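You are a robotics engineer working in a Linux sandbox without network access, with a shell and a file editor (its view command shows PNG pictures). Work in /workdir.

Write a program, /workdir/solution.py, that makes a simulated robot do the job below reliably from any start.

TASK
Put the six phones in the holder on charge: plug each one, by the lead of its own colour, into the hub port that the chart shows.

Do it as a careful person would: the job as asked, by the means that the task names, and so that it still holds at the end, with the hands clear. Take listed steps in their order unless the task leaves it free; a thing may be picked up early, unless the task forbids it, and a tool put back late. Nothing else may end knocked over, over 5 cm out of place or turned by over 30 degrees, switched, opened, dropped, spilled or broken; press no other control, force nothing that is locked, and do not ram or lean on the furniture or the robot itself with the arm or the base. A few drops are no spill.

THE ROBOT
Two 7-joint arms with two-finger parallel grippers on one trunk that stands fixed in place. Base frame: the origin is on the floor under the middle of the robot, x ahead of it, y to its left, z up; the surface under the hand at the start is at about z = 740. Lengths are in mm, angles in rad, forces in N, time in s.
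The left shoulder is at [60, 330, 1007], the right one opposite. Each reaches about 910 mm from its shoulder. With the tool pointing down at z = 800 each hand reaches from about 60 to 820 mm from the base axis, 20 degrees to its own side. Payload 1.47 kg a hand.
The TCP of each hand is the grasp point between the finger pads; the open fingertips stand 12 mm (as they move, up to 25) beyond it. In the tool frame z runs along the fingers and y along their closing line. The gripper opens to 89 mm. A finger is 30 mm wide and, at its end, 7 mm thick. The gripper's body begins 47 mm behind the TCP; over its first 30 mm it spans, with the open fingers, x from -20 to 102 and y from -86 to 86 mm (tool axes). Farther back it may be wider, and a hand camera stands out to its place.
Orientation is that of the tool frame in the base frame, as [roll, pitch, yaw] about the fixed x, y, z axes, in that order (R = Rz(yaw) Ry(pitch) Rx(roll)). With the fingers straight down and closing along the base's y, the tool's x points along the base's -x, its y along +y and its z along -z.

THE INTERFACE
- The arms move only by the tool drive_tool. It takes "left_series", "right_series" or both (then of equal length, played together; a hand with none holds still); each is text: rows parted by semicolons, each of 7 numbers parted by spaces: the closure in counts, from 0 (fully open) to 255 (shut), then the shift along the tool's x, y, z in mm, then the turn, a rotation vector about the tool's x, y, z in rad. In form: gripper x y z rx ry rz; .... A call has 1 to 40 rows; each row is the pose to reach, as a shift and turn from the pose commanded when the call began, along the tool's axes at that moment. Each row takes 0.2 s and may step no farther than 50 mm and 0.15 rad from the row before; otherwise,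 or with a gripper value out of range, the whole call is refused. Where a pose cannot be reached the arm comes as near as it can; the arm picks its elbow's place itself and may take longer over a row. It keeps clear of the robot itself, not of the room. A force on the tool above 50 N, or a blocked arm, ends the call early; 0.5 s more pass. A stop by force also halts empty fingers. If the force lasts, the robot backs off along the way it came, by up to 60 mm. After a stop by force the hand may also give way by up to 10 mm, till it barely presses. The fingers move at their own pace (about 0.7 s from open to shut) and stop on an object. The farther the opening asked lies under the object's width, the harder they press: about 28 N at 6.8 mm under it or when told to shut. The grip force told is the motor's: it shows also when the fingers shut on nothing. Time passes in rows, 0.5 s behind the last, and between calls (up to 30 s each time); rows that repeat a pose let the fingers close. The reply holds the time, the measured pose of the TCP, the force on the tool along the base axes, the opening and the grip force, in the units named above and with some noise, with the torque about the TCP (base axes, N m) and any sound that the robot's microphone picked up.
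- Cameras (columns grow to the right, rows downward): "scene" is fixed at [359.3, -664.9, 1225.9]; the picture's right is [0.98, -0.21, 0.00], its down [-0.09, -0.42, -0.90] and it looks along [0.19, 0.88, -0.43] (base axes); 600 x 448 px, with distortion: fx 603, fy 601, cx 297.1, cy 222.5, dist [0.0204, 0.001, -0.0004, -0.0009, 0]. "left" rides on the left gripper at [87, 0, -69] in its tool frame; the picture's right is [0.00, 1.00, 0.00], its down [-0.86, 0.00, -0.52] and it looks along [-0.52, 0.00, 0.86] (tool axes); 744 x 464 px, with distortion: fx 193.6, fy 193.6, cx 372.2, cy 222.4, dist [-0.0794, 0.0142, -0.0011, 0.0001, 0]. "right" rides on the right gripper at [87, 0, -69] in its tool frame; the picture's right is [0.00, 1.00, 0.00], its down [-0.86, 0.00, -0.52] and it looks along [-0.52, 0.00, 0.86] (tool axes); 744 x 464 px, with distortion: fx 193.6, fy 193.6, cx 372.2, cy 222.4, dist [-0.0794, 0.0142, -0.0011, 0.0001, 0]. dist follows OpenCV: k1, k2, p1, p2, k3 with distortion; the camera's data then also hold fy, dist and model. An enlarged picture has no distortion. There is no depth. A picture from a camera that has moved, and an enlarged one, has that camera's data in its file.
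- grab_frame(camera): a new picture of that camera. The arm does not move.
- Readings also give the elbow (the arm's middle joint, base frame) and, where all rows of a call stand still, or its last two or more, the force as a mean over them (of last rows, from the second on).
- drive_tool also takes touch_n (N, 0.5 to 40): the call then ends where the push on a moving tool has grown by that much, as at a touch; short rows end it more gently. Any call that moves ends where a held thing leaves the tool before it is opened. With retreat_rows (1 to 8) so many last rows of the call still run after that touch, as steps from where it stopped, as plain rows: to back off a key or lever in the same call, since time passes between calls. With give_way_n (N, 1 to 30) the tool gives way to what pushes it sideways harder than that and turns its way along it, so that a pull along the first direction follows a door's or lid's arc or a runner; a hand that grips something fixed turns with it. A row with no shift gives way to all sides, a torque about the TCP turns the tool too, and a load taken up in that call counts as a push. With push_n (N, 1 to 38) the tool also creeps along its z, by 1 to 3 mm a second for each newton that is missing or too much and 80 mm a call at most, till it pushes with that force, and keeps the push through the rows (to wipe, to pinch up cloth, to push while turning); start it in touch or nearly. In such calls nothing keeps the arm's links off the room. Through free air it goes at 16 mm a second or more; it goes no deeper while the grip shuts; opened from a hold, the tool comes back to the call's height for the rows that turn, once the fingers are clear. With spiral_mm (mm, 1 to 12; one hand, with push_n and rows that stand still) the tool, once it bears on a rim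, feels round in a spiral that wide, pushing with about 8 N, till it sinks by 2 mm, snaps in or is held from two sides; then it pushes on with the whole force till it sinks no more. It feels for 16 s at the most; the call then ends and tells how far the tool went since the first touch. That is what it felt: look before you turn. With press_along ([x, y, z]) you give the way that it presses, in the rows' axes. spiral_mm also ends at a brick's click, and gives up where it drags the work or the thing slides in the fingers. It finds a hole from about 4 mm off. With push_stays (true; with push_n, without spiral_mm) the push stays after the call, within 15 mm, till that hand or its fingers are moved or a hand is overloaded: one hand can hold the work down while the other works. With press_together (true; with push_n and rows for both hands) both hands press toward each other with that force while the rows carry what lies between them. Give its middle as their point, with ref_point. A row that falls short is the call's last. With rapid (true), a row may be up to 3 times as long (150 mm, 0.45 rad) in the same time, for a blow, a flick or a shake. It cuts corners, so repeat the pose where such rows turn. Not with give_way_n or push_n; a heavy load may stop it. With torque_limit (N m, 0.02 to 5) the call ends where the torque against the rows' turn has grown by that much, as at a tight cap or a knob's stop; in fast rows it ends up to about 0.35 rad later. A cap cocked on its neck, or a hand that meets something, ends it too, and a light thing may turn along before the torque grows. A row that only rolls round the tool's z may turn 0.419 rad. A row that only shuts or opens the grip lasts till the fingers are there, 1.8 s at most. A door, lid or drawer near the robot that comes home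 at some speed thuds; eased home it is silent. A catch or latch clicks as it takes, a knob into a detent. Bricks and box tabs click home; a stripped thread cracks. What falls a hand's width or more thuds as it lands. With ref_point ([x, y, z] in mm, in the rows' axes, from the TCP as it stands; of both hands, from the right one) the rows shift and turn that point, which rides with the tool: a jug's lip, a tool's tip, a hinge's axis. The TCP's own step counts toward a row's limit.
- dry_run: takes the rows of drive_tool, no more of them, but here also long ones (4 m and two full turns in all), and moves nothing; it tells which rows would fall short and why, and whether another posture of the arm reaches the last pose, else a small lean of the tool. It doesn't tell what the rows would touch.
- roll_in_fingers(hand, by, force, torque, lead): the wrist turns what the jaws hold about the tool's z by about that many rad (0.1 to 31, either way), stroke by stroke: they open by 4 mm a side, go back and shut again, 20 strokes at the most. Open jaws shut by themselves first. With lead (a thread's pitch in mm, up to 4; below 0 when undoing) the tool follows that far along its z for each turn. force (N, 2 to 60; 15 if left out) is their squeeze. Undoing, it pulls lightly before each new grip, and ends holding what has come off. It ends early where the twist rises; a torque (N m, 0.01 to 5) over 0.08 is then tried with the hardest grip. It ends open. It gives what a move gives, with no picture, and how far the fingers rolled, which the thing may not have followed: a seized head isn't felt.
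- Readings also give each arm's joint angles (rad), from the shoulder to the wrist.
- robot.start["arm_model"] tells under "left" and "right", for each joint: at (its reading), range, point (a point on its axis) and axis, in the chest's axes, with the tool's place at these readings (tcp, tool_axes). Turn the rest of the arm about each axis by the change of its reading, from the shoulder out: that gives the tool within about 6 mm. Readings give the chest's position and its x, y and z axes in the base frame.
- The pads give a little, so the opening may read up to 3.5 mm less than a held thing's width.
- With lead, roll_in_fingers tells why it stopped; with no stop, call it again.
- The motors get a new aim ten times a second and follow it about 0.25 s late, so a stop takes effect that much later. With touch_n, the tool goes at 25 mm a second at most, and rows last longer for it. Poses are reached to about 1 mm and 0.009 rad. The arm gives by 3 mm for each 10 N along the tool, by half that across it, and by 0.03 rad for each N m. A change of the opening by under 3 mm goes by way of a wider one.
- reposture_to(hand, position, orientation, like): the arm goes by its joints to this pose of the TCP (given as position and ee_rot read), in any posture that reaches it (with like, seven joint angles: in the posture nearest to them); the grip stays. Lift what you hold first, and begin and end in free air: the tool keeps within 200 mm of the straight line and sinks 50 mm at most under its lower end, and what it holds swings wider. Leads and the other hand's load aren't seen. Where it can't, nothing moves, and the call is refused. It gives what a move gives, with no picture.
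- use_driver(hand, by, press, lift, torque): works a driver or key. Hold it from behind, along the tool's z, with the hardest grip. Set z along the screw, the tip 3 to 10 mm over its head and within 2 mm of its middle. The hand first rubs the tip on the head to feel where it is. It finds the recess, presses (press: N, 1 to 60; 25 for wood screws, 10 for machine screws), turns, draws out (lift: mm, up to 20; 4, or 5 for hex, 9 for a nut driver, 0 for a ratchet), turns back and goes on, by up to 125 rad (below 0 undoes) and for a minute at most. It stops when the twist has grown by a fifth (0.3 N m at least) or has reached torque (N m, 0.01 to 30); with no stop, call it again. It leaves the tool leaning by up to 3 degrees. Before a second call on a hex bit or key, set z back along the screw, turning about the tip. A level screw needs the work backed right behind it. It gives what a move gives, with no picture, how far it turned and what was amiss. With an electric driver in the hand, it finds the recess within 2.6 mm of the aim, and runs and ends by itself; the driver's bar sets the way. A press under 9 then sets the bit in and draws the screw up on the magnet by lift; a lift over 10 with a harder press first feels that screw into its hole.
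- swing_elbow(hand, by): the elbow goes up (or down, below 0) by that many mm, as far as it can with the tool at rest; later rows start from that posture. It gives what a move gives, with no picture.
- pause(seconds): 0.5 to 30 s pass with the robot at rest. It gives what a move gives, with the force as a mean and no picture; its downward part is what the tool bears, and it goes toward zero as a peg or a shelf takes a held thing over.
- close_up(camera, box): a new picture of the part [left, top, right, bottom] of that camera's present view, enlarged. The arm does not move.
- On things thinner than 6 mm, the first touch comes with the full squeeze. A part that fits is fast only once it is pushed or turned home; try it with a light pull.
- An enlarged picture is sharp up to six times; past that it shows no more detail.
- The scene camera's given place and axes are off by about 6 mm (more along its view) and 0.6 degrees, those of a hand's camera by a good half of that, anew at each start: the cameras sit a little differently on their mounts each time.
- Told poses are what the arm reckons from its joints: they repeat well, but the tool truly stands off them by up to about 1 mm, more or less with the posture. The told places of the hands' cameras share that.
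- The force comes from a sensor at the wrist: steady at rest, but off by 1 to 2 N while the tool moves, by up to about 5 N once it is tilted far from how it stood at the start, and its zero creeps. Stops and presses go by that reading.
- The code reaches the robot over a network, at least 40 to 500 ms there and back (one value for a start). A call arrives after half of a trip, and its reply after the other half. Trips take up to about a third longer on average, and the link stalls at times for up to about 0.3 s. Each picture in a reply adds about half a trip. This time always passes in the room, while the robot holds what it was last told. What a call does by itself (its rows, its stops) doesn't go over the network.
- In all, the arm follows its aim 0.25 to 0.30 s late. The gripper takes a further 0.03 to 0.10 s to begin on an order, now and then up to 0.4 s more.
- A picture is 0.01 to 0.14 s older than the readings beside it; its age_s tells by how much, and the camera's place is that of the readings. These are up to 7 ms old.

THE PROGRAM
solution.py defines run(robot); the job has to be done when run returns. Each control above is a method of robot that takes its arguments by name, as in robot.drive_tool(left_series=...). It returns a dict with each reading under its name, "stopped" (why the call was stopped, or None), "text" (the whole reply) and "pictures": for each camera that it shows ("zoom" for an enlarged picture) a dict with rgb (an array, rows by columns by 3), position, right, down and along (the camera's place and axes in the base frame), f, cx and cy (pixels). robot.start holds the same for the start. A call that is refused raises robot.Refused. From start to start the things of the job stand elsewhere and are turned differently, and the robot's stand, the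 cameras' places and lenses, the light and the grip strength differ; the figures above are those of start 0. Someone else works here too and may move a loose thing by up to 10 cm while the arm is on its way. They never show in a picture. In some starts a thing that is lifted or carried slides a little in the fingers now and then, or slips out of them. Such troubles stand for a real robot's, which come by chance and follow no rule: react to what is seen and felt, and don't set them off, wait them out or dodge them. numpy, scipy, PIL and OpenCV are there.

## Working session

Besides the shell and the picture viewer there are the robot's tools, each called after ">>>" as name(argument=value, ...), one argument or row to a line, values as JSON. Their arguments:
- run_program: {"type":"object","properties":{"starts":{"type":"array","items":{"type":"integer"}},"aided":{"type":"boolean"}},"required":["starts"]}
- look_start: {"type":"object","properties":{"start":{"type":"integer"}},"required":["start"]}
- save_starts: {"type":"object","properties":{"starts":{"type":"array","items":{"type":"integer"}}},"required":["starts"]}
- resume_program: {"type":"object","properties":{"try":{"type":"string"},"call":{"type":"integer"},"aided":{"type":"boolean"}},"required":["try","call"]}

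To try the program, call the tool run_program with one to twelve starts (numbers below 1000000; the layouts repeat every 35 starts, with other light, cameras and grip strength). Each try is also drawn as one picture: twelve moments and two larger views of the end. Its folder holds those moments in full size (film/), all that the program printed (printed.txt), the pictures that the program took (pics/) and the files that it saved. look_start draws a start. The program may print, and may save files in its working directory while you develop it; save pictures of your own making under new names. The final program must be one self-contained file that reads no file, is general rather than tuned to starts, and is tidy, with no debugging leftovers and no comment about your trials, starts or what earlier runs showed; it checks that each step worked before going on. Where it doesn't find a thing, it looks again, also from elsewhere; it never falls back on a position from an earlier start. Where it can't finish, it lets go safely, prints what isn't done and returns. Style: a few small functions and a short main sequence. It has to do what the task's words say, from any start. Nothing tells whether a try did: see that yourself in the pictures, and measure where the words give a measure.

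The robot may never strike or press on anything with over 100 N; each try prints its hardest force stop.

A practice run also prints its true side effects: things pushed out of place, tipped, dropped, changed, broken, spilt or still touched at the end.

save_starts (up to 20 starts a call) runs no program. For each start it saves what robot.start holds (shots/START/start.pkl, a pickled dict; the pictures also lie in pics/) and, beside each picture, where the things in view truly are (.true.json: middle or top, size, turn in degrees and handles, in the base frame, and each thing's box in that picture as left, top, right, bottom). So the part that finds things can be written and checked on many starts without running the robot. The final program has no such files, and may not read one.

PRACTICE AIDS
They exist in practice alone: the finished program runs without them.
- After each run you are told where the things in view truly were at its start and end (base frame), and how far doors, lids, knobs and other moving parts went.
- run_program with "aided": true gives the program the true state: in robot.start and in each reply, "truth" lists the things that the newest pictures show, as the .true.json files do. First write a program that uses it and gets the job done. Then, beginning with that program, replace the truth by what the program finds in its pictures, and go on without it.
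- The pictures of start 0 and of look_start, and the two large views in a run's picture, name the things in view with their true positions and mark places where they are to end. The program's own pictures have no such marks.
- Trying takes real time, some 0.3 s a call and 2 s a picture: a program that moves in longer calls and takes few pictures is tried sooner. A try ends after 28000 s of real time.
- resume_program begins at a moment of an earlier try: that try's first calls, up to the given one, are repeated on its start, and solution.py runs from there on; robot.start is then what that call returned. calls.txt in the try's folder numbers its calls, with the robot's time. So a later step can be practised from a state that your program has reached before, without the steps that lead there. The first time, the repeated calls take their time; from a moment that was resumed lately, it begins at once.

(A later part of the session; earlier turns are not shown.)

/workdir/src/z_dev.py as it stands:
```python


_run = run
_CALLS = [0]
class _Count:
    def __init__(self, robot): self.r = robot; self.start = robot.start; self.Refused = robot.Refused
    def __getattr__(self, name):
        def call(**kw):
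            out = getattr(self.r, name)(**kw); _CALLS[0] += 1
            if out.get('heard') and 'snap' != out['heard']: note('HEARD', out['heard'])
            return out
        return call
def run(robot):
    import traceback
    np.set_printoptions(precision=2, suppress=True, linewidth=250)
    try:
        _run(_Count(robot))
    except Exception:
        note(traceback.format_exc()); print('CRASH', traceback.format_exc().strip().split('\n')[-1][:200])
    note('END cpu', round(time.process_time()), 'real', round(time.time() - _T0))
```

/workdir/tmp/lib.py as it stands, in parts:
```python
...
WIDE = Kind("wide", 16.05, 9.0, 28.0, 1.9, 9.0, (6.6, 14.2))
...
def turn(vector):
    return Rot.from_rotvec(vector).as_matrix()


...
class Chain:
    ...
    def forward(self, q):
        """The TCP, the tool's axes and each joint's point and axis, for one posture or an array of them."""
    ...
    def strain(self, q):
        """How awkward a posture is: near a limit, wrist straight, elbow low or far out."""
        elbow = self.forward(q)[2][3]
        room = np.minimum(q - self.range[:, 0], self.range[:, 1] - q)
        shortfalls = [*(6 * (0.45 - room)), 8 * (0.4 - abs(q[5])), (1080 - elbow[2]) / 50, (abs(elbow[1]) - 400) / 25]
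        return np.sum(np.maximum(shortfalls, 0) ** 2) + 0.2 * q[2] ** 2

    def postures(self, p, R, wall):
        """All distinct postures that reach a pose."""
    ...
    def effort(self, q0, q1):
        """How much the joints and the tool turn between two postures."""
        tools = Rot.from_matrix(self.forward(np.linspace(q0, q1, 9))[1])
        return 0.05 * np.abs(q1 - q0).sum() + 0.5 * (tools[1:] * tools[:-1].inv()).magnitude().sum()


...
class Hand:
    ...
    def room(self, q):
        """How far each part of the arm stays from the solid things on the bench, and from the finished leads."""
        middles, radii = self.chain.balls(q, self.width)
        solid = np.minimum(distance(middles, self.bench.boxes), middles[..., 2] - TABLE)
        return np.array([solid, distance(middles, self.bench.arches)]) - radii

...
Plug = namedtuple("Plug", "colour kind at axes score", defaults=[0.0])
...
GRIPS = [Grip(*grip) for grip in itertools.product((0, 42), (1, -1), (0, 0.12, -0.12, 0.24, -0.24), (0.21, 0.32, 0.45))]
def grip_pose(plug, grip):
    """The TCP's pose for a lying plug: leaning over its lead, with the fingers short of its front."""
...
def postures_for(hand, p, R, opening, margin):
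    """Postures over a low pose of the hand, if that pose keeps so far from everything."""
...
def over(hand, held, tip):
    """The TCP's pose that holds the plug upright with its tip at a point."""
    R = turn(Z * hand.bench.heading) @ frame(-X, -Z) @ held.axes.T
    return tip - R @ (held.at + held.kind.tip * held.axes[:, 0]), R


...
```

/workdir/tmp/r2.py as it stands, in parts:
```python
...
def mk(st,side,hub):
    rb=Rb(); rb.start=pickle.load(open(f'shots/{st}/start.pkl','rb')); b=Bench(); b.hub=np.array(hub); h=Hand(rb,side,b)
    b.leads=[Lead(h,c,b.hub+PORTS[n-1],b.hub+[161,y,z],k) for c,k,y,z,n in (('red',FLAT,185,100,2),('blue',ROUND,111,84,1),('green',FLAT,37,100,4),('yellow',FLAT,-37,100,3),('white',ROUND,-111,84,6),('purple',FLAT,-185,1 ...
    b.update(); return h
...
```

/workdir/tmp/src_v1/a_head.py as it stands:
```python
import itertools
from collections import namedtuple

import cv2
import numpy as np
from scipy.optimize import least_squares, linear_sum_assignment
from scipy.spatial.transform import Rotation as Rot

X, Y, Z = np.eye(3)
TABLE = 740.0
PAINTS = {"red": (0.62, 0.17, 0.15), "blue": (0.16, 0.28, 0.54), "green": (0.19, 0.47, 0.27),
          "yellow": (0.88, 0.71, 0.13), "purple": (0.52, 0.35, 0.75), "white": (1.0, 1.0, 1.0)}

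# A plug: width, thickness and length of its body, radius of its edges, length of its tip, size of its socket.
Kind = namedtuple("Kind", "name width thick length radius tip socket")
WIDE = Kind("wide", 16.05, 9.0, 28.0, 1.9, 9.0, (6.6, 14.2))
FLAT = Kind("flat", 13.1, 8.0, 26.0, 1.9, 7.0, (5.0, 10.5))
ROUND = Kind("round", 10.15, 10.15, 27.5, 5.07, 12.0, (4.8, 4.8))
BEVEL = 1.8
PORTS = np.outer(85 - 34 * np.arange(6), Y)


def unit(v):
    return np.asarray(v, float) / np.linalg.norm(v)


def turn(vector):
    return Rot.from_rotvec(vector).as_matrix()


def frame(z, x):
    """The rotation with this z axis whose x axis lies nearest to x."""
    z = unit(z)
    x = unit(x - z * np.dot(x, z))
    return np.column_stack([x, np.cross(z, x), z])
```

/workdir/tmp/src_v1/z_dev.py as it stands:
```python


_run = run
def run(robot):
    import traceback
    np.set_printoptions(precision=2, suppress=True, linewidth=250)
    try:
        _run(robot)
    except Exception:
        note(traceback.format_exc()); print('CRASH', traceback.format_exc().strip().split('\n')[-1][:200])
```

View /workdir/tmp/a.png

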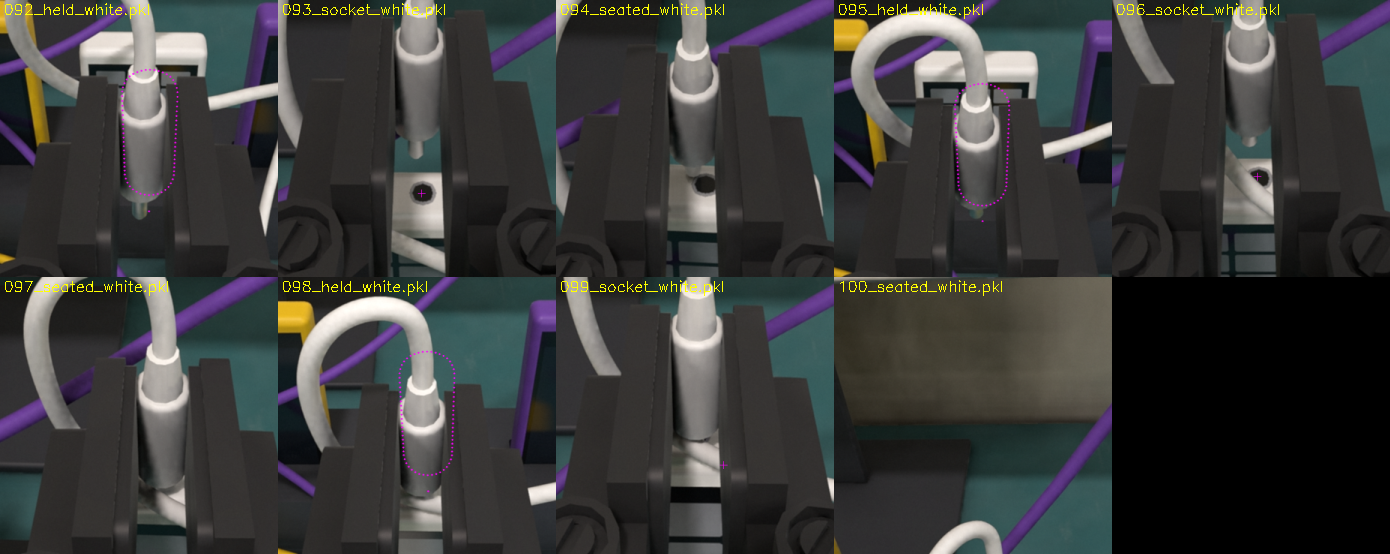

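```bash
cd /workdir
cat > tmp/r3.py <<'E'
from r2 import *
def spin(ch,q0,q1):
    t=Rot.from_matrix(ch.forward(np.linspace(q0,q1,13))[1]); r=(t[1:]*t[:-1].inv()).as_rotvec(); return r.sum(0)[2], np.linalg.norm(r,axis=1).sum()
def held_of(kind,g=GRIPS[0]):
    pl=Plug('x',kind,np.array([600,0,744.5]),np.eye(3)); p,R=grip_pose(pl,g); return pl._replace(at=R.T@(pl.at-p),axes=R.T)
if __name__=='__main__':
  for hub in ([545,30,775],[395,130,775]):
    for side,dy,py in (('left',260,51),('left',100,-17),('right',-60,17),('right',-280,-51)):
      h=mk(8,side,hub); h.width=16; ch=h.chain
      for yaw in (-25,0,25):
        pl=Plug('x',WIDE,np.array([hub[0]+100,hub[1]+dy,744.5]),turn(Z*np.radians(yaw)))
        p,R=grip_pose(pl,GRIPS[0]); picks=postures_for(h,p,R,22,1)
        seats=[q for q in ch.postures(*over(h,held_of(WIDE),h.bench.hub+[-60,py,30]),h.bench.wall) if h.room(q)[0].min()>3]
        out=[]
        for sg in (1,-1):
            c=[(ch.strain(a)+ch.strain(b)+ch.effort(a,b),a,b) for a in picks for b in seats if spin(ch,a,b)[0]*sg>0]
            if c: c=min(c,key=lambda c:c[0]); out.append(f"{'ccw' if sg>0 else 'cw'} {c[0]:.1f} q7 {c[1][6]:.1f} -> q1 {c[2][0]:.1f} q5 {c[2][4]:.1f} q7 {c[2][6]:.1f}")
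        print(hub[:2],side,dy,yaw,' | '.join(out))
E
cd tmp && python3 -c "
import os,sys; os.chdir('/workdir'); sys.path.insert(0,'/workdir/tmp'); import runpy; runpy.run_path('tmp/r3.py',run_name='__main__')"
```

```text
[545, 30] left 260 -25 cw 2.0 q7 2.5 -> q1 1.9 q5 1.1 q7 0.6
[545, 30] left 260 0 ccw 2.6 q7 -0.6 -> q1 1.9 q5 1.1 q7 0.6 | cw 2.7 q7 2.7 -> q1 1.9 q5 1.1 q7 0.6
[545, 30] left 260 25 ccw 2.1 q7 -2.6 -> q1 1.9 q5 1.1 q7 0.6 | cw 8.0 q7 2.9 -> q1 1.9 q5 1.1 q7 0.6
[545, 30] left 100 -25 ccw 12.7 q7 2.7 -> q1 -0.9 q5 2.8 q7 -0.9 | cw 2.3 q7 2.7 -> q1 1.9 q5 1.4 q7 0.2
[545, 30] left 100 0 ccw 2.7 q7 -2.7 -> q1 1.9 q5 1.4 q7 0.2 | cw 3.8 q7 2.8 -> q1 1.9 q5 1.4 q7 0.2
[545, 30] left 100 25 ccw 2.0 q7 -2.4 -> q1 1.9 q5 1.4 q7 0.2 | cw 14.7 q7 0.6 -> q1 -0.9 q5 2.8 q7 -0.9
[545, 30] right -60 -25 cw 1.9 q7 -2.3 -> q1 1.8 q5 1.6 q7 -0.1
[545, 30] right -60 0 cw 2.1 q7 -2.6 -> q1 1.8 q5 1.6 q7 -0.1
[545, 30] right -60 25 ccw 2.4 q7 2.7 -> q1 1.8 q5 1.6 q7 -0.1 | cw 2.8 q7 -2.6 -> q1 1.8 q5 1.6 q7 -0.1
[545, 30] right -280 -25 cw 2.1 q7 -2.6 -> q1 1.9 q5 1.3 q7 0.3
[545, 30] right -280 0 ccw 3.3 q7 2.8 -> q1 1.9 q5 1.3 q7 0.3 | cw 2.7 q7 -0.5 -> q1 1.9 q5 1.3 q7 0.3
[545, 30] right -280 25 ccw 2.0 q7 2.6 -> q1 1.9 q5 1.3 q7 0.3 | cw 13.5 q7 2.3 -> q1 -0.9 q5 2.8 q7 -0.9
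[395, 130] left 260 -25 cw 4.4 q7 2.5 -> q1 2.8 q5 1.9 q7 0.5
[395, 130] left 260 0 ccw 10.8 q7 -2.9 -> q1 1.6 q5 1.4 q7 0.7 | cw 5.7 q7 0.2 -> q1 2.8 q5 1.9 q7 0.5
[395, 130] left 260 25 ccw 4.8 q7 -0.1 -> q1 2.8 q5 1.9 q7 0.5 | cw 5.9 q7 2.8 -> q1 2.8 q5 1.9 q7 0.5
[395, 130] left 100 -25 ccw 10.4 q7 -2.9 -> q1 2.3 q5 1.7 q7 0.4 | cw 2.3 q7 0.2 -> q1 2.3 q5 1.7 q7 0.4
[395, 130] left 100 0 ccw 2.5 q7 -0.2 -> q1 2.3 q5 1.7 q7 0.4 | cw 3.5 q7 2.8 -> q1 2.3 q5 1.7 q7 0.4
[395, 130] left 100 25 ccw 2.1 q7 -2.1 -> q1 2.3 q5 1.7 q7 0.4 | cw 8.6 q7 -2.8 -> q1 -0.1 q5 -2.1 q7 2.8
[395, 130] right -60 -25 cw 2.1 q7 -1.7 -> q1 1.7 q5 -1.5 q7 2.6
[395, 130] right -60 0 ccw 8.5 q7 0.3 -> q1 -0.9 q5 2.8 q7 -1.1 | cw 2.3 q7 -2.2 -> q1 1.7 q5 -1.5 q7 2.6
[395, 130] right -60 25 ccw 3.2 q7 2.8 -> q1 2.2 q5 -1.2 q7 2.5 | cw 2.6 q7 -2.6 -> q1 1.7 q5 -1.5 q7 2.6
[395, 130] right -280 -25 cw 1.9 q7 -2.0 -> q1 2.0 q5 2.0 q7 -0.4
[395, 130] right -280 0 ccw 3.6 q7 2.8 -> q1 2.6 q5 -0.9 q7 2.4 | cw 2.1 q7 -2.5 -> q1 2.0 q5 2.0 q7 -0.4
[395, 130] right -280 25 ccw 2.2 q7 0.8 -> q1 2.0 q5 2.0 q7 -0.4 | cw 6.6 q7 -2.6 -> q1 2.0 q5 2.0 q7 -0.4
```

```bash
cd /workdir && cut_() { sed -E 's/ rt=[0-9]+//; s/ err=.* F=/ F=/; s/\{.push_n.*\}//; s/stopped.*limit/LIMIT/' | cut -c1-$1; }; for s in 0 8 3; do grep -B1 -E "passed its limit" runs/015_start$s/log.txt | cut_ 150; done; echo; for s in 7 8; do grep -B12 "^AGAIN" runs/015_start$s/log.txt | grep -E "^SEAT|^socket|^AGAIN|press"; grep -A5 "^AGAIN" runs/015_start$s/log.txt | grep -E "^pull|^TRUE"; done | cut -c1-130; grep -A1 HEARD runs/015_start7/log.txt | cut_ 130; grep -m3 REFUSED runs/015_start12/log.txt; grep "REFUSED 0" runs/015_start12/log.txt runs/015_start0/log.txt| cut -c1-150 | head -8
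```

```text
  repo l t=276.0 p=[636.3 313.6 931.5] F=[ 0.  -0.1 -0.6] w=88.7 q=[ 0.28  0.76 -0.82  1.42 -1.97 -1.18 -0.3 ] [ 0.01  0.01 -0.02 -0.    0.02 -0.01  0
  repo l t=277.9 p=[716.3 319.3 868.1] F=[ 1.2  0.2 -0.9] w=88.7 q=[ 0.12  0.73 -0.45  1.51 -1.93 -0.62 -0.57] [-0.01  0.44 -0.54 -0.76 -0.13 -0.75  0
--
  repo l t=294.4 p=[648.6 351.4 899.7] F=[ 1.8 -0.2  0.1] w=88.7 q=[-0.32  0.64  0.78  1.85  1.58 -0.92  0.29] [-0.03  0.02  0.04 -0.01 -0.01 -0.03 -0
  repo l t=296.3 p=[705.7 346.7 848.7] F=[-2.2 -0.3  1.5] w=89.6 q=[-0.08  0.58  0.29  1.89  1.37 -0.33  0.94] [-0.4   0.66  1.03 -1.1   0.63 -1.03 -0
  move l t=441.0 p=[514.9 115.1 793.5] F=[-1.4  0.4 -0.2] w=22.0 q=[ 1.62  1.28 -0.67  2.42  0.96 -0.98  0.74] {} 
  move l t=442.5 p=[493.4 116.5 793.5] F=[-1.5  0.5 -0.4] w=22.0 q=[ 1.76  1.34 -0.71  2.49  0.99 -0.91  0.84] {} LIMIT at 50 N (the readings are from
  repo l t=938.2 p=[619.9  45.1 939.3] F=[-0.4  0.1 -0.4] w=3.2 q=[ 1.42  0.92 -1.19  1.46  0.37  1.13  2.13] [ 0.01  0.01 -0.02  0.    0.02  0.   -0.
  repo l t=940.2 p=[618.5 107.2 962.1] F=[ 10.2 -19.4  -6.3] w=4.8 q=[ 1.27  0.45 -0.96  1.77  0.19  0.87  1.2 ] [-0.   -0.06 -0.08  0.06 -0.07  0.03 
  repo l t=941.9 p=[624.3 111.6 957. ] F=[ 12.  -20.9  -5.2] w=4.8 q=[ 1.19  0.39 -0.87  1.82  0.2   0.78  0.97] [-0.13 -0.13 -0.03  0.15 -0.06 -0.06 
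HEARD pop, thud
  repo l t=943.6 p=[598.1 128.8 958. ] F=[1.8 5.7 1. ] w=2.9 q=[ 1.25  0.27 -0.96  1.96  0.35  0.76  0.83] [ 0.06 -0.17 -0.15  0.17  0.19  0.07 -0.23]

socket [-0.6 -1.8  0. ] 0.89
  move l t=500.9 rt=1132 p=[519.9  78.7 801.2] err=  F=[1.4 3.3 9. ] w=16.0 q=[ 1.7   1.22 -0.71  2.33  1.09 -0.79  0.5 ] {'push_n
  press 18  [[-3.8, -2.2, -4.9]] 
SEAT the red lead's plug for the hub 10.6  [[-3.8, -2.2, -4.9]] 
  move l t=507.9 rt=1153 p=[516.2  79.  794.1] err=  F=[-9.4  4.2 24.5] w=16.0 q=[ 1.7   1.25 -0.69  2.32  1.12 -0.81  0.52] {'pus
  press 24 snap [] 
AGAIN True 16.0
TRUE [542.0, 80.0, 789.0] yaw 93.0 tilt 8 z [766.0, 813.0]
socket [1.  1.4 0. ] 0.97
  move l t=432.8 rt=978 p=[516.8 115.4 798.2] err=  F=[0.9 1.4 6.2] w=16.1 q=[ 1.62  1.25 -0.69  2.45  0.91 -0.97  0.76] {'push_n'
  press 18  [[-3.4, -1.0, -6.1]] 
SEAT the blue lead's plug for the hub 8.2  [[-3.4, -1.0, -6.1]] 
  move l t=439.2 rt=998 p=[514.9 115.2 793.4] err=  F=[-6.1  1.5 23.8] w=16.1 q=[ 1.62  1.29 -0.67  2.42  0.96 -0.98  0.75] {'push
  press 24 snap [] 
AGAIN True 16.1
TRUE [542.0, 115.0, 788.0] yaw 91.0 tilt 6 z [765.0, 811.0]
HEARD pop
  repo l t=417.7 p=[534.  192.6 945.8] F=[-1.1  0.3  0.5] w=88.8 q=[-0.24 -0.14  0.55  2.39 -0.11  0.48  0.4 ] [-0.03 -0.    0.03 
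--
HEARD pop, thud
  repo l t=478.8 p=[417.9  82.7 846.1] F=[-1.1  0.1 -0.2] w=16.5 q=[ 2.    0.99 -0.67  2.62  1.25 -0.85  0.48] [ 0.03  0.02 -0.02 
--
HEARD pop
  move r t=621.4 p=[ 565.4 -143.9  780. ] F=[ 0.1  0.8 -0.4] w=2.8 q=[ 0.43  0.42 -0.06  2.15 -0.14  0.39  0.5 ] {}  heard: pop
REFUSED 3 [-0.61 -0.8   1.02  2.67  0.8   0.78  0.88] [-0.45 -0.82  1.33  2.82  1.15  0.39 -0.11]
REFUSED 2 [-0.54 -0.83  1.19  2.74  1.    0.61  0.37] [-0.45 -0.82  1.33  2.82  1.15  0.39 -0.11]
REFUSED 1 [-0.47 -0.79  1.24  2.79  1.04  0.47  0.15] [-0.45 -0.82  1.33  2.82  1.15  0.39 -0.11]
runs/015_start12/log.txt:REFUSED 0 [-0.43 -0.77  1.26  2.81  1.04  0.39  0.06] [-0.45 -0.82  1.33  2.82  1.15  0.39 -0.11]
runs/015_start12/log.txt:REFUSED 0 [ 1.4   0.78 -0.23  2.92  1.03 -1.39  0.53] [ 1.45  0.8  -0.22  2.91  1.1  -1.38  0.56]
runs/015_start12/log.txt:REFUSED 0 [ 0.29  0.14  0.86  2.98  1.15 -0.96  0.66] [ 0.17  0.09  0.99  2.99  1.15 -0.91  0.67]
runs/015_start12/log.txt:REFUSED 0 [ 0.29  0.14  0.86  2.98  1.15 -0.96  0.66] [ 0.22  0.06  0.95  2.96  1.24 -0.87  0.58]
runs/015_start0/log.txt:REFUSED 0 [-1.2  -0.44  1.78  2.83  0.6  -0.47  0.13] [-1.22 -0.52  1.89  2.85  0.65 -0.58  0.24]
runs/015_start0/log.txt:REFUSED 0 [ 0.5   0.95  0.1   0.84 -0.06  1.49  0.46] [0.52 1.06 0.04 0.66 0.04 1.62 0.37]
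runs/015_start0/log.txt:REFUSED 0 [ 0.42  1.07  0.35  0.68 -0.23  1.61  0.47] [ 0.39  1.09  0.44  0.66 -0.3   1.63  0.48]
runs/015_start0/log.txt:REFUSED 0 [ 0.61  1.08 -0.23  0.66  0.27  1.64  0.29] [ 0.65  1.07 -0.35  0.68  0.36  1.63  0.26]
```

```bash
cd /workdir && ls && wc -l src/* && cat mk.sh
```

```text
__pycache__
base.py
dv.py
ex.py
geo.py
kin.py
mk.sh
mm.py
mont.py
pics
runs
shots
sm.py
solution.py
src
start0
t1.py
t2.py
tmp
   37 src/a_head.py
  199 src/b_arm.py
   74 src/c_view.py
   43 src/d_bench.py
  119 src/d_hub.py
   30 src/dev.py
  149 src/e_plug.py
  125 src/f_survey.py
  109 src/g_pick.py
  112 src/h_seat.py
   31 src/y_main.py
   20 src/z_dev.py
 1048 total
#!/bin/bash
cd /workdir; cat src/a_head.py src/dev.py src/[b-y]_*.py $1 src/z_dev.py > solution.py; python3 -m py_compile solution.py
```

```bash
cd /workdir && cat src/a_head.py src/dev.py src/b_arm.py
```

```text
import itertools
from collections import namedtuple

import cv2
import numpy as np
from scipy.optimize import least_squares, linear_sum_assignment
from scipy.spatial.transform import Rotation as Rot

X, Y, Z = np.eye(3)
TABLE = 740.0
PAINTS = {"red": (0.62, 0.17, 0.15), "blue": (0.16, 0.28, 0.54), "green": (0.19, 0.47, 0.27),
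          "yellow": (0.88, 0.71, 0.13), "purple": (0.52, 0.35, 0.75), "white": (1.0, 1.0, 1.0)}

# A plug: width, thickness and length of its body, radius of its edges, length of its tip, size of its socket.
Kind = namedtuple("Kind", "name width thick length radius tip socket")
WIDE = Kind("wide", 16.05, 9.0, 28.0, 1.9, 9.0, (6.6, 14.2))
FLAT = Kind("flat", 13.1, 8.0, 26.0, 1.9, 7.0, (5.0, 10.5))
ROUND = Kind("round", 10.15, 10.15, 27.5, 5.07, 12.0, (4.8, 4.8))
BEVEL = 1.8
PORTS = np.outer(85 - 34 * np.arange(6), Y)


def unit(v):
    return np.asarray(v, float) / np.linalg.norm(v)


def turn(vector):
    return Rot.from_rotvec(vector).as_matrix()


def frame(z, x):
    """The rotation with this z axis whose x axis lies nearest to x."""
    z = unit(z)
    x = unit(x - z * np.dot(x, z))
    return np.column_stack([x, np.cross(z, x), z])


import pickle, time
_T0 = time.time()
_LOG = open('log.txt', 'w') if __name__ != 'lib' else None
def note(*a):
    print(*a, file=_LOG, flush=True)
def log(kind, h, p, R, extra=''):
    e = '' if R is None else np.round(Rot.from_matrix(h.R.T @ R).as_rotvec(), 3)
    note(f"  {kind} {h.side[0]} t={h.reply['t']} rt={time.time()-_T0:.0f} p={h.p} err={'' if p is None else np.round(h.p - p, 1)} {e} F={h.force} w={h.width} q={np.round(h.q,2)} {extra}", (h.stopped or '')[:160], *[f'{k}: {v}' for k, v in h.reply.items() if not k.startswith(('left', 'right', 'chest', 'text', 'truth', 'stopped', 'pictures', 'arm_model')) and k != 't'])
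def dump(name, v, **kw):
    d = dict(v.__dict__); d['paints'] = {}; ok, d['rgb'] = cv2.imencode('.png', v.rgb[..., ::-1]); d.update(kw)
    for k in ('plugs',):
        if k in d: d[k] = [(p.colour, p.kind.name, p.at, p.axes, p.score) for p in d[k]]
    if 'guess' in d: p = d['guess']; d['guess'] = (p.colour, p.kind.name, p.at, p.axes, p.score)
    pickle.dump(d, open(name + '.pkl', 'wb'))


_N = [0]
def tag():
    _N[0] += 1
    return f'{_N[0]:03d}'
def brief(p):
    a = p.axes[:, 0]
    return f"{p.colour} {p.kind.name} {np.round(p.at, 1)} yaw={np.degrees(np.arctan2(a[1], a[0])):.0f} dip={np.degrees(np.arcsin(-a[2])):.0f} roll={np.degrees(np.arcsin(p.axes[2, 1])):.0f} s={p.score:.2f}"
def truth_of(view, p, hand=None):
    for t in (hand.reply.get('truth') if hand else view.truths) or []:
        if t['name'] == f"{p.colour} {'wide' if p.kind is WIDE else 'small'} plug":
            return f"TRUE {t['centre']} yaw {t['yaw']} tilt {t['tilt']} z {t['foot_top_z']}" + ('' if hand else f" err {np.round(p.at + p.axes[:, 0] * (p.kind.tip - t['size'][2] / 2) - t['centre'], 1)}")
    return ''


class Chain:
    """Kinematics of one arm."""

    def __init__(self, start, side):
        model = start["arm_model"][side]
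        chest, origin = np.array(start["chest axes"]).T, np.array(start["chest position"])
        self.zero, self.range = np.array(model["at"]), np.array(model["range"])
        self.points = np.array(model["point"]) @ chest.T + origin
        self.axes = np.array([unit(chest @ a) for a in model["axis"]])
        self.tcp, self.tool = chest @ model["tcp"] + origin, chest @ np.array(model["tool_axes"]).T

    def forward(self, q):
        """The TCP, the tool's axes and each joint's point and axis, for one posture or an array of them."""
        steps = turn(((q - self.zero)[..., None] * self.axes).reshape(-1, 3)).reshape(*q.shape, 3, 3)
        R, t, points, axes = np.broadcast_to(np.eye(3), (*q.shape[:-1], 3, 3)), 0, [], []
        for point, axis, step in zip(self.points, self.axes, np.moveaxis(steps, -3, 0)):
            points.append(R @ point + t)
            axes.append(R @ axis)
            R = R @ step
            t = points[-1] - R @ point
        return R @ self.tcp + t, R @ self.tool, np.array(points), np.array(axes)

    def inverse(self, p, R, seed, wall):
        """Joints near the seed for a pose, clear of their limits and of the wall, and how far they miss it."""
        q, low, high = seed.copy(), self.range[:, 0] + 0.3, self.range[:, 1] - 0.3
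        stay = np.array([1, 1, 4, 1, 1, 1, 1.0])
        for _ in range(60):
            at, tool, points, axes = self.forward(q)
            miss = np.r_[p - at, 300 * Rot.from_matrix(R @ tool.T).as_rotvec()]
            J = np.vstack([np.cross(axes, at - points).T, 300 * axes.T])
            over = np.clip(q, low, high) - q
            elbow = points[3] + 100 * axes[3]
            outward, beyond = np.cross(axes, elbow - points)[:, 1] * (np.arange(7) < 3), elbow[1] + 75 - wall
            H = J.T @ J + np.diag(stay + 400 * (over != 0) + 30) + 0.01 * np.outer(outward, outward) * (beyond > 0)
            step = np.linalg.solve(H, J.T @ miss + stay * (seed - q) + 400 * over - 0.01 * outward * max(beyond, 0))
            q = q + step * min(1, 0.4 / np.abs(step).max())
            if np.abs(step).max() < 1e-3:
                break
        return q, np.linalg.norm(miss)

    def strain(self, q):
        """How awkward a posture is: near a limit, wrist straight, elbow low or far out."""
        elbow = self.forward(q)[2][3]
        room = np.minimum(q - self.range[:, 0], self.range[:, 1] - q)
        shortfalls = [*(6 * (0.45 - room)), 8 * (0.4 - abs(q[5])), (1080 - elbow[2]) / 50, (abs(elbow[1]) - 400) / 25]
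        return np.sum(np.maximum(shortfalls, 0) ** 2) + 0.2 * q[2] ** 2

    def postures(self, p, R, wall):
        """All distinct postures that reach a pose."""
        wrist = p - 247 * R[:, 2] - self.points[0]
        heading, found = np.arctan2(wrist[1], wrist[0]) * self.axes[0, 2], []
        for swivel, (q5, q6) in itertools.product((0, 0.9, -0.9), ((0, 1), (0, -0.7), (1.7, 0.9), (-1.7, 0.9))):
            seed = np.array([heading - swivel, 0.3, swivel, 1.9, q5, q6, 0])
            _, tool, _, axes = self.forward(seed)
            roll = np.arctan2(np.cross(tool[:, 0], R[:, 0]) @ axes[6], tool[:, 0] @ R[:, 0])
            for seed[6] in [roll] + [roll - 2 * np.pi * np.sign(roll)] * int(abs(roll) > 2.3):
                q, miss = self.inverse(p, R, seed, wall)
                legal = (q > self.range[:, 0] + 0.12).all() and (q < self.range[:, 1] - 0.12).all()
                if miss < 2.5 and legal and all(np.abs(q - other).max() > 0.4 for other in found):
                    found.append(q)
        return found

    def balls(self, q, opening):
        """Middles and radii of balls that cover the hand, the wrist and the elbow."""
        p, R, points, axes = self.forward(q)
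        middles, radii = hand_balls(p, R, opening)
        arm = np.stack([points[5] + 45 * axes[5], points[5] - 45 * axes[5], points[3], points[3] + 100 * axes[3]], -2)
        return np.concatenate([middles, arm], -2), np.r_[radii, 45, 45, 55, 55]

    def effort(self, q0, q1):
        """How much the joints and the tool turn between two postures."""
        tools = Rot.from_matrix(self.forward(np.linspace(q0, q1, 9))[1])
        return 0.05 * np.abs(q1 - q0).sum() + 0.5 * (tools[1:] * tools[:-1].inv()).magnitude().sum()


def between(postures, count):
    """The postures with so many steps from each to the next."""
    return np.vstack([np.linspace(a, b, count, endpoint=False) for a, b in zip(postures, postures[1:])] + [postures[-1]])


def hand_balls(p, R, opening):
    half = opening / 2
    side = [(11, half + 3.5, 20, 4), (-11, half + 3.5, 20, 4), (8, half + 7, 8, 7.5), (-8, half + 7, 8, 7.5),
            (0, half + 6, -16, 14), (0, 0.7 * half + 44, -42, 12), (0, 26, -68, 27), (0, 20, -115, 34)]
    balls = np.array([(x, s * y, z, r) for x, y, z, r in side for s in (1, -1)]
                     + [(-40, 0, -98, 24), (95, 0, -80, 24), (0, 0, -175, 45), (0, 0, -247, 45)])
    return p[..., None, :] + balls[:, :3] @ R.swapaxes(-1, -2), balls[:, 3]


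class Hand:
    """One arm with its gripper and camera."""

    def __init__(self, robot, side, bench):
        self.robot, self.side, self.bench, self.chain = robot, side, bench, Chain(robot.start, side)
        self.sign, self.closure = 1 if side == "left" else -1, 0
        self.mount, self.white = np.zeros(6), np.full(3, 210.0)
        self.read(robot.start)
        self.lens = robot.start["pictures"][side]
        eye, axes = View(self.lens, self).told
        self.camera = self.R.T @ (eye - self.p), self.R.T @ axes

    def read(self, reply):
        get = lambda name: np.array(reply[f"{self.side}_{name}"], float)
        self.p, self.R = get("position"), Rot.from_euler("xyz", get("ee_rot")).as_matrix()
        self.q, self.force, self.width = get("joint angles"), get("force"), float(get("width"))
        self.stopped, self.heard = reply["stopped"], reply.get("heard") or ""
        self.reply = reply #DEV

    def move(self, p=None, R=None, opening=None, step=35.0, rest=0, **options):
        """A straight move of the TCP, after which `rest` rows stand still."""
        if opening is not None:
            self.closure = int(np.clip(round(255 * (1 - opening / 88.7)), 0, 255))
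        shift = np.zeros(3) if p is None else self.R.T @ (p - self.p)
        spin = np.zeros(3) if R is None else Rot.from_matrix(self.R.T @ R).as_rotvec()
        count = int(min(40 - rest, max(np.linalg.norm(shift) / step, np.linalg.norm(spin) / 0.14) + 1))
        shares = [*np.linspace(0, 1, count + 1)[1:], *[1] * rest]
        rows = [f"{self.closure} " + " ".join(f"{v:.4f}" for v in s * np.r_[shift, spin]) for s in shares]
        self.read(self.robot.drive_tool(**{f"{self.side}_series": "; ".join(rows)}, **options))
        log('move', self, p, R, options) #DEV

    def room(self, q):
        """How far each part of the arm stays from the solid things on the bench, and from the finished leads."""
        middles, radii = self.chain.balls(q, self.width)
        solid = np.minimum(distance(middles, self.bench.boxes), middles[..., 2] - TABLE)
        return np.array([solid, distance(middles, self.bench.arches)]) - radii

    def route(self, goal, arch):
        """Postures on a clear way to a goal posture, on which the TCP arches up by about so much; or None."""
        shares, chain = np.linspace(0, 1, 7)[:, None], self.chain
        line = self.q + shares * (goal - self.q)
        start, finish = chain.forward(line[[0, -1]])[0]
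        wanted = start + shares * (finish - start) + 4 * arch * shares * (1 - shares) * Z
        least = np.minimum(self.room(line[[0, -1]]).min(1, keepdims=True), 22) - 8
        bent = lambda v: line + np.pad(v.reshape(-1, 7), ((1, 1), (0, 0)))

        def costs(v):
            q = bent(v)
            tight = np.maximum(least + 6 - self.room(between(q, 3)), 0)
            beyond = q - np.clip(q, chain.range[:, 0] + 0.12, chain.range[:, 1] - 0.12)
            terms = np.diff(q, axis=0), (chain.forward(q)[0] - wanted) / 200, tight / 10, 10 * beyond
            return np.concatenate([term.ravel() for term in terms])

        def direct(q):
            stray = np.linalg.norm(chain.forward(np.linspace(q[0], q[-1], len(q)))[0] - chain.forward(q)[0], axis=1)
            return stray.max() < 35 and (self.room(np.linspace(q[0], q[-1], 6 * len(q))) > least).all()

        easy = direct(line) and np.linalg.norm(chain.forward(line)[0] - wanted, axis=1).max() < 45
        q = line if easy else bent(least_squares(costs, np.zeros(35), max_nfev=12, ftol=0.01).x)
        route = []
        while len(q) > 1:
            stop = next((i for i in range(len(q) - 1, 0, -1) if direct(q[:i + 1])), None)
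            if stop is None:
                return None
            route.append(q[stop])
            q = q[stop:]
        return route

    def reposture(self, q, pose=None, splits=3):
        """One move by the joints, in halves if it is refused as a whole; tells whether it got there."""
        p, R = pose or self.chain.forward(q)[:2]
        try:
            self.read(self.robot.reposture_to(hand=self.side, position=p.tolist(), like=q.tolist(),
                                              orientation=Rot.from_matrix(R).as_euler("xyz").tolist()))
        except self.robot.Refused:
            note('REFUSED', splits, self.q, q) #DEV
            return splits > 0 and self.reposture((self.q + q) / 2, None, splits - 1) and self.reposture(q, pose, splits - 1)
        log('repo', self, p, R, np.round(q - self.q, 2)) #DEV
        return not self.stopped

    def travel(self, p, R, goals=None):
        """A move through free air to a pose; tells whether it got there."""
        goals = self.chain.postures(p, R, self.bench.wall) if goals is None else goals
        goals = [q for q in goals if self.room(q)[0].min() > 3]
        for goal in sorted(goals, key=lambda q: self.chain.strain(q) + self.chain.effort(self.q, q))[:3]:
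            route = self.route(goal, 0) or self.route(goal, 150)
            if not route: note('NOROUTE', self.side, self.q, goal) #DEV
            if route and all(self.reposture(q) for q in route[:-1]) and self.reposture(goal, (p, R)):
                return True
        note('NOTRAVEL', self.side, p, R.ravel(), len(goals)) #DEV
        return False

    def aim(self, eye, target, up=X):
        """Carries the camera to a place from which it looks at a target."""
        R = frame(target - eye, np.cross(target - eye, up)) @ self.camera[1].T
        return self.travel(eye - R @ self.camera[0], R)

    def look(self, points, margin=6):
        """An enlarged picture that holds the given points."""
        whole = View(self.lens, self)
        whole.told = self.p + self.R @ self.camera[0], self.R @ self.camera[1]
        pixels, size = whole.place(self.mount).project(points), np.array(whole.rgb.shape[1::-1], float)
        half = size * np.clip(np.max((np.ptp(pixels, axis=0) / 2 + margin) / size), 1 / 12, 0.4)
        middle = np.clip((pixels.min(0) + pixels.max(0)) / 2, half, size - half)
        box = [int(round(v)) for v in (*(middle - half), *(middle + half))]
        reply = self.robot.close_up(camera=self.side, box=box)
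        self.reply = {**self.reply, 'truth': reply.get('truth')} #DEV
        return View(reply["pictures"]["zoom"], self)
```

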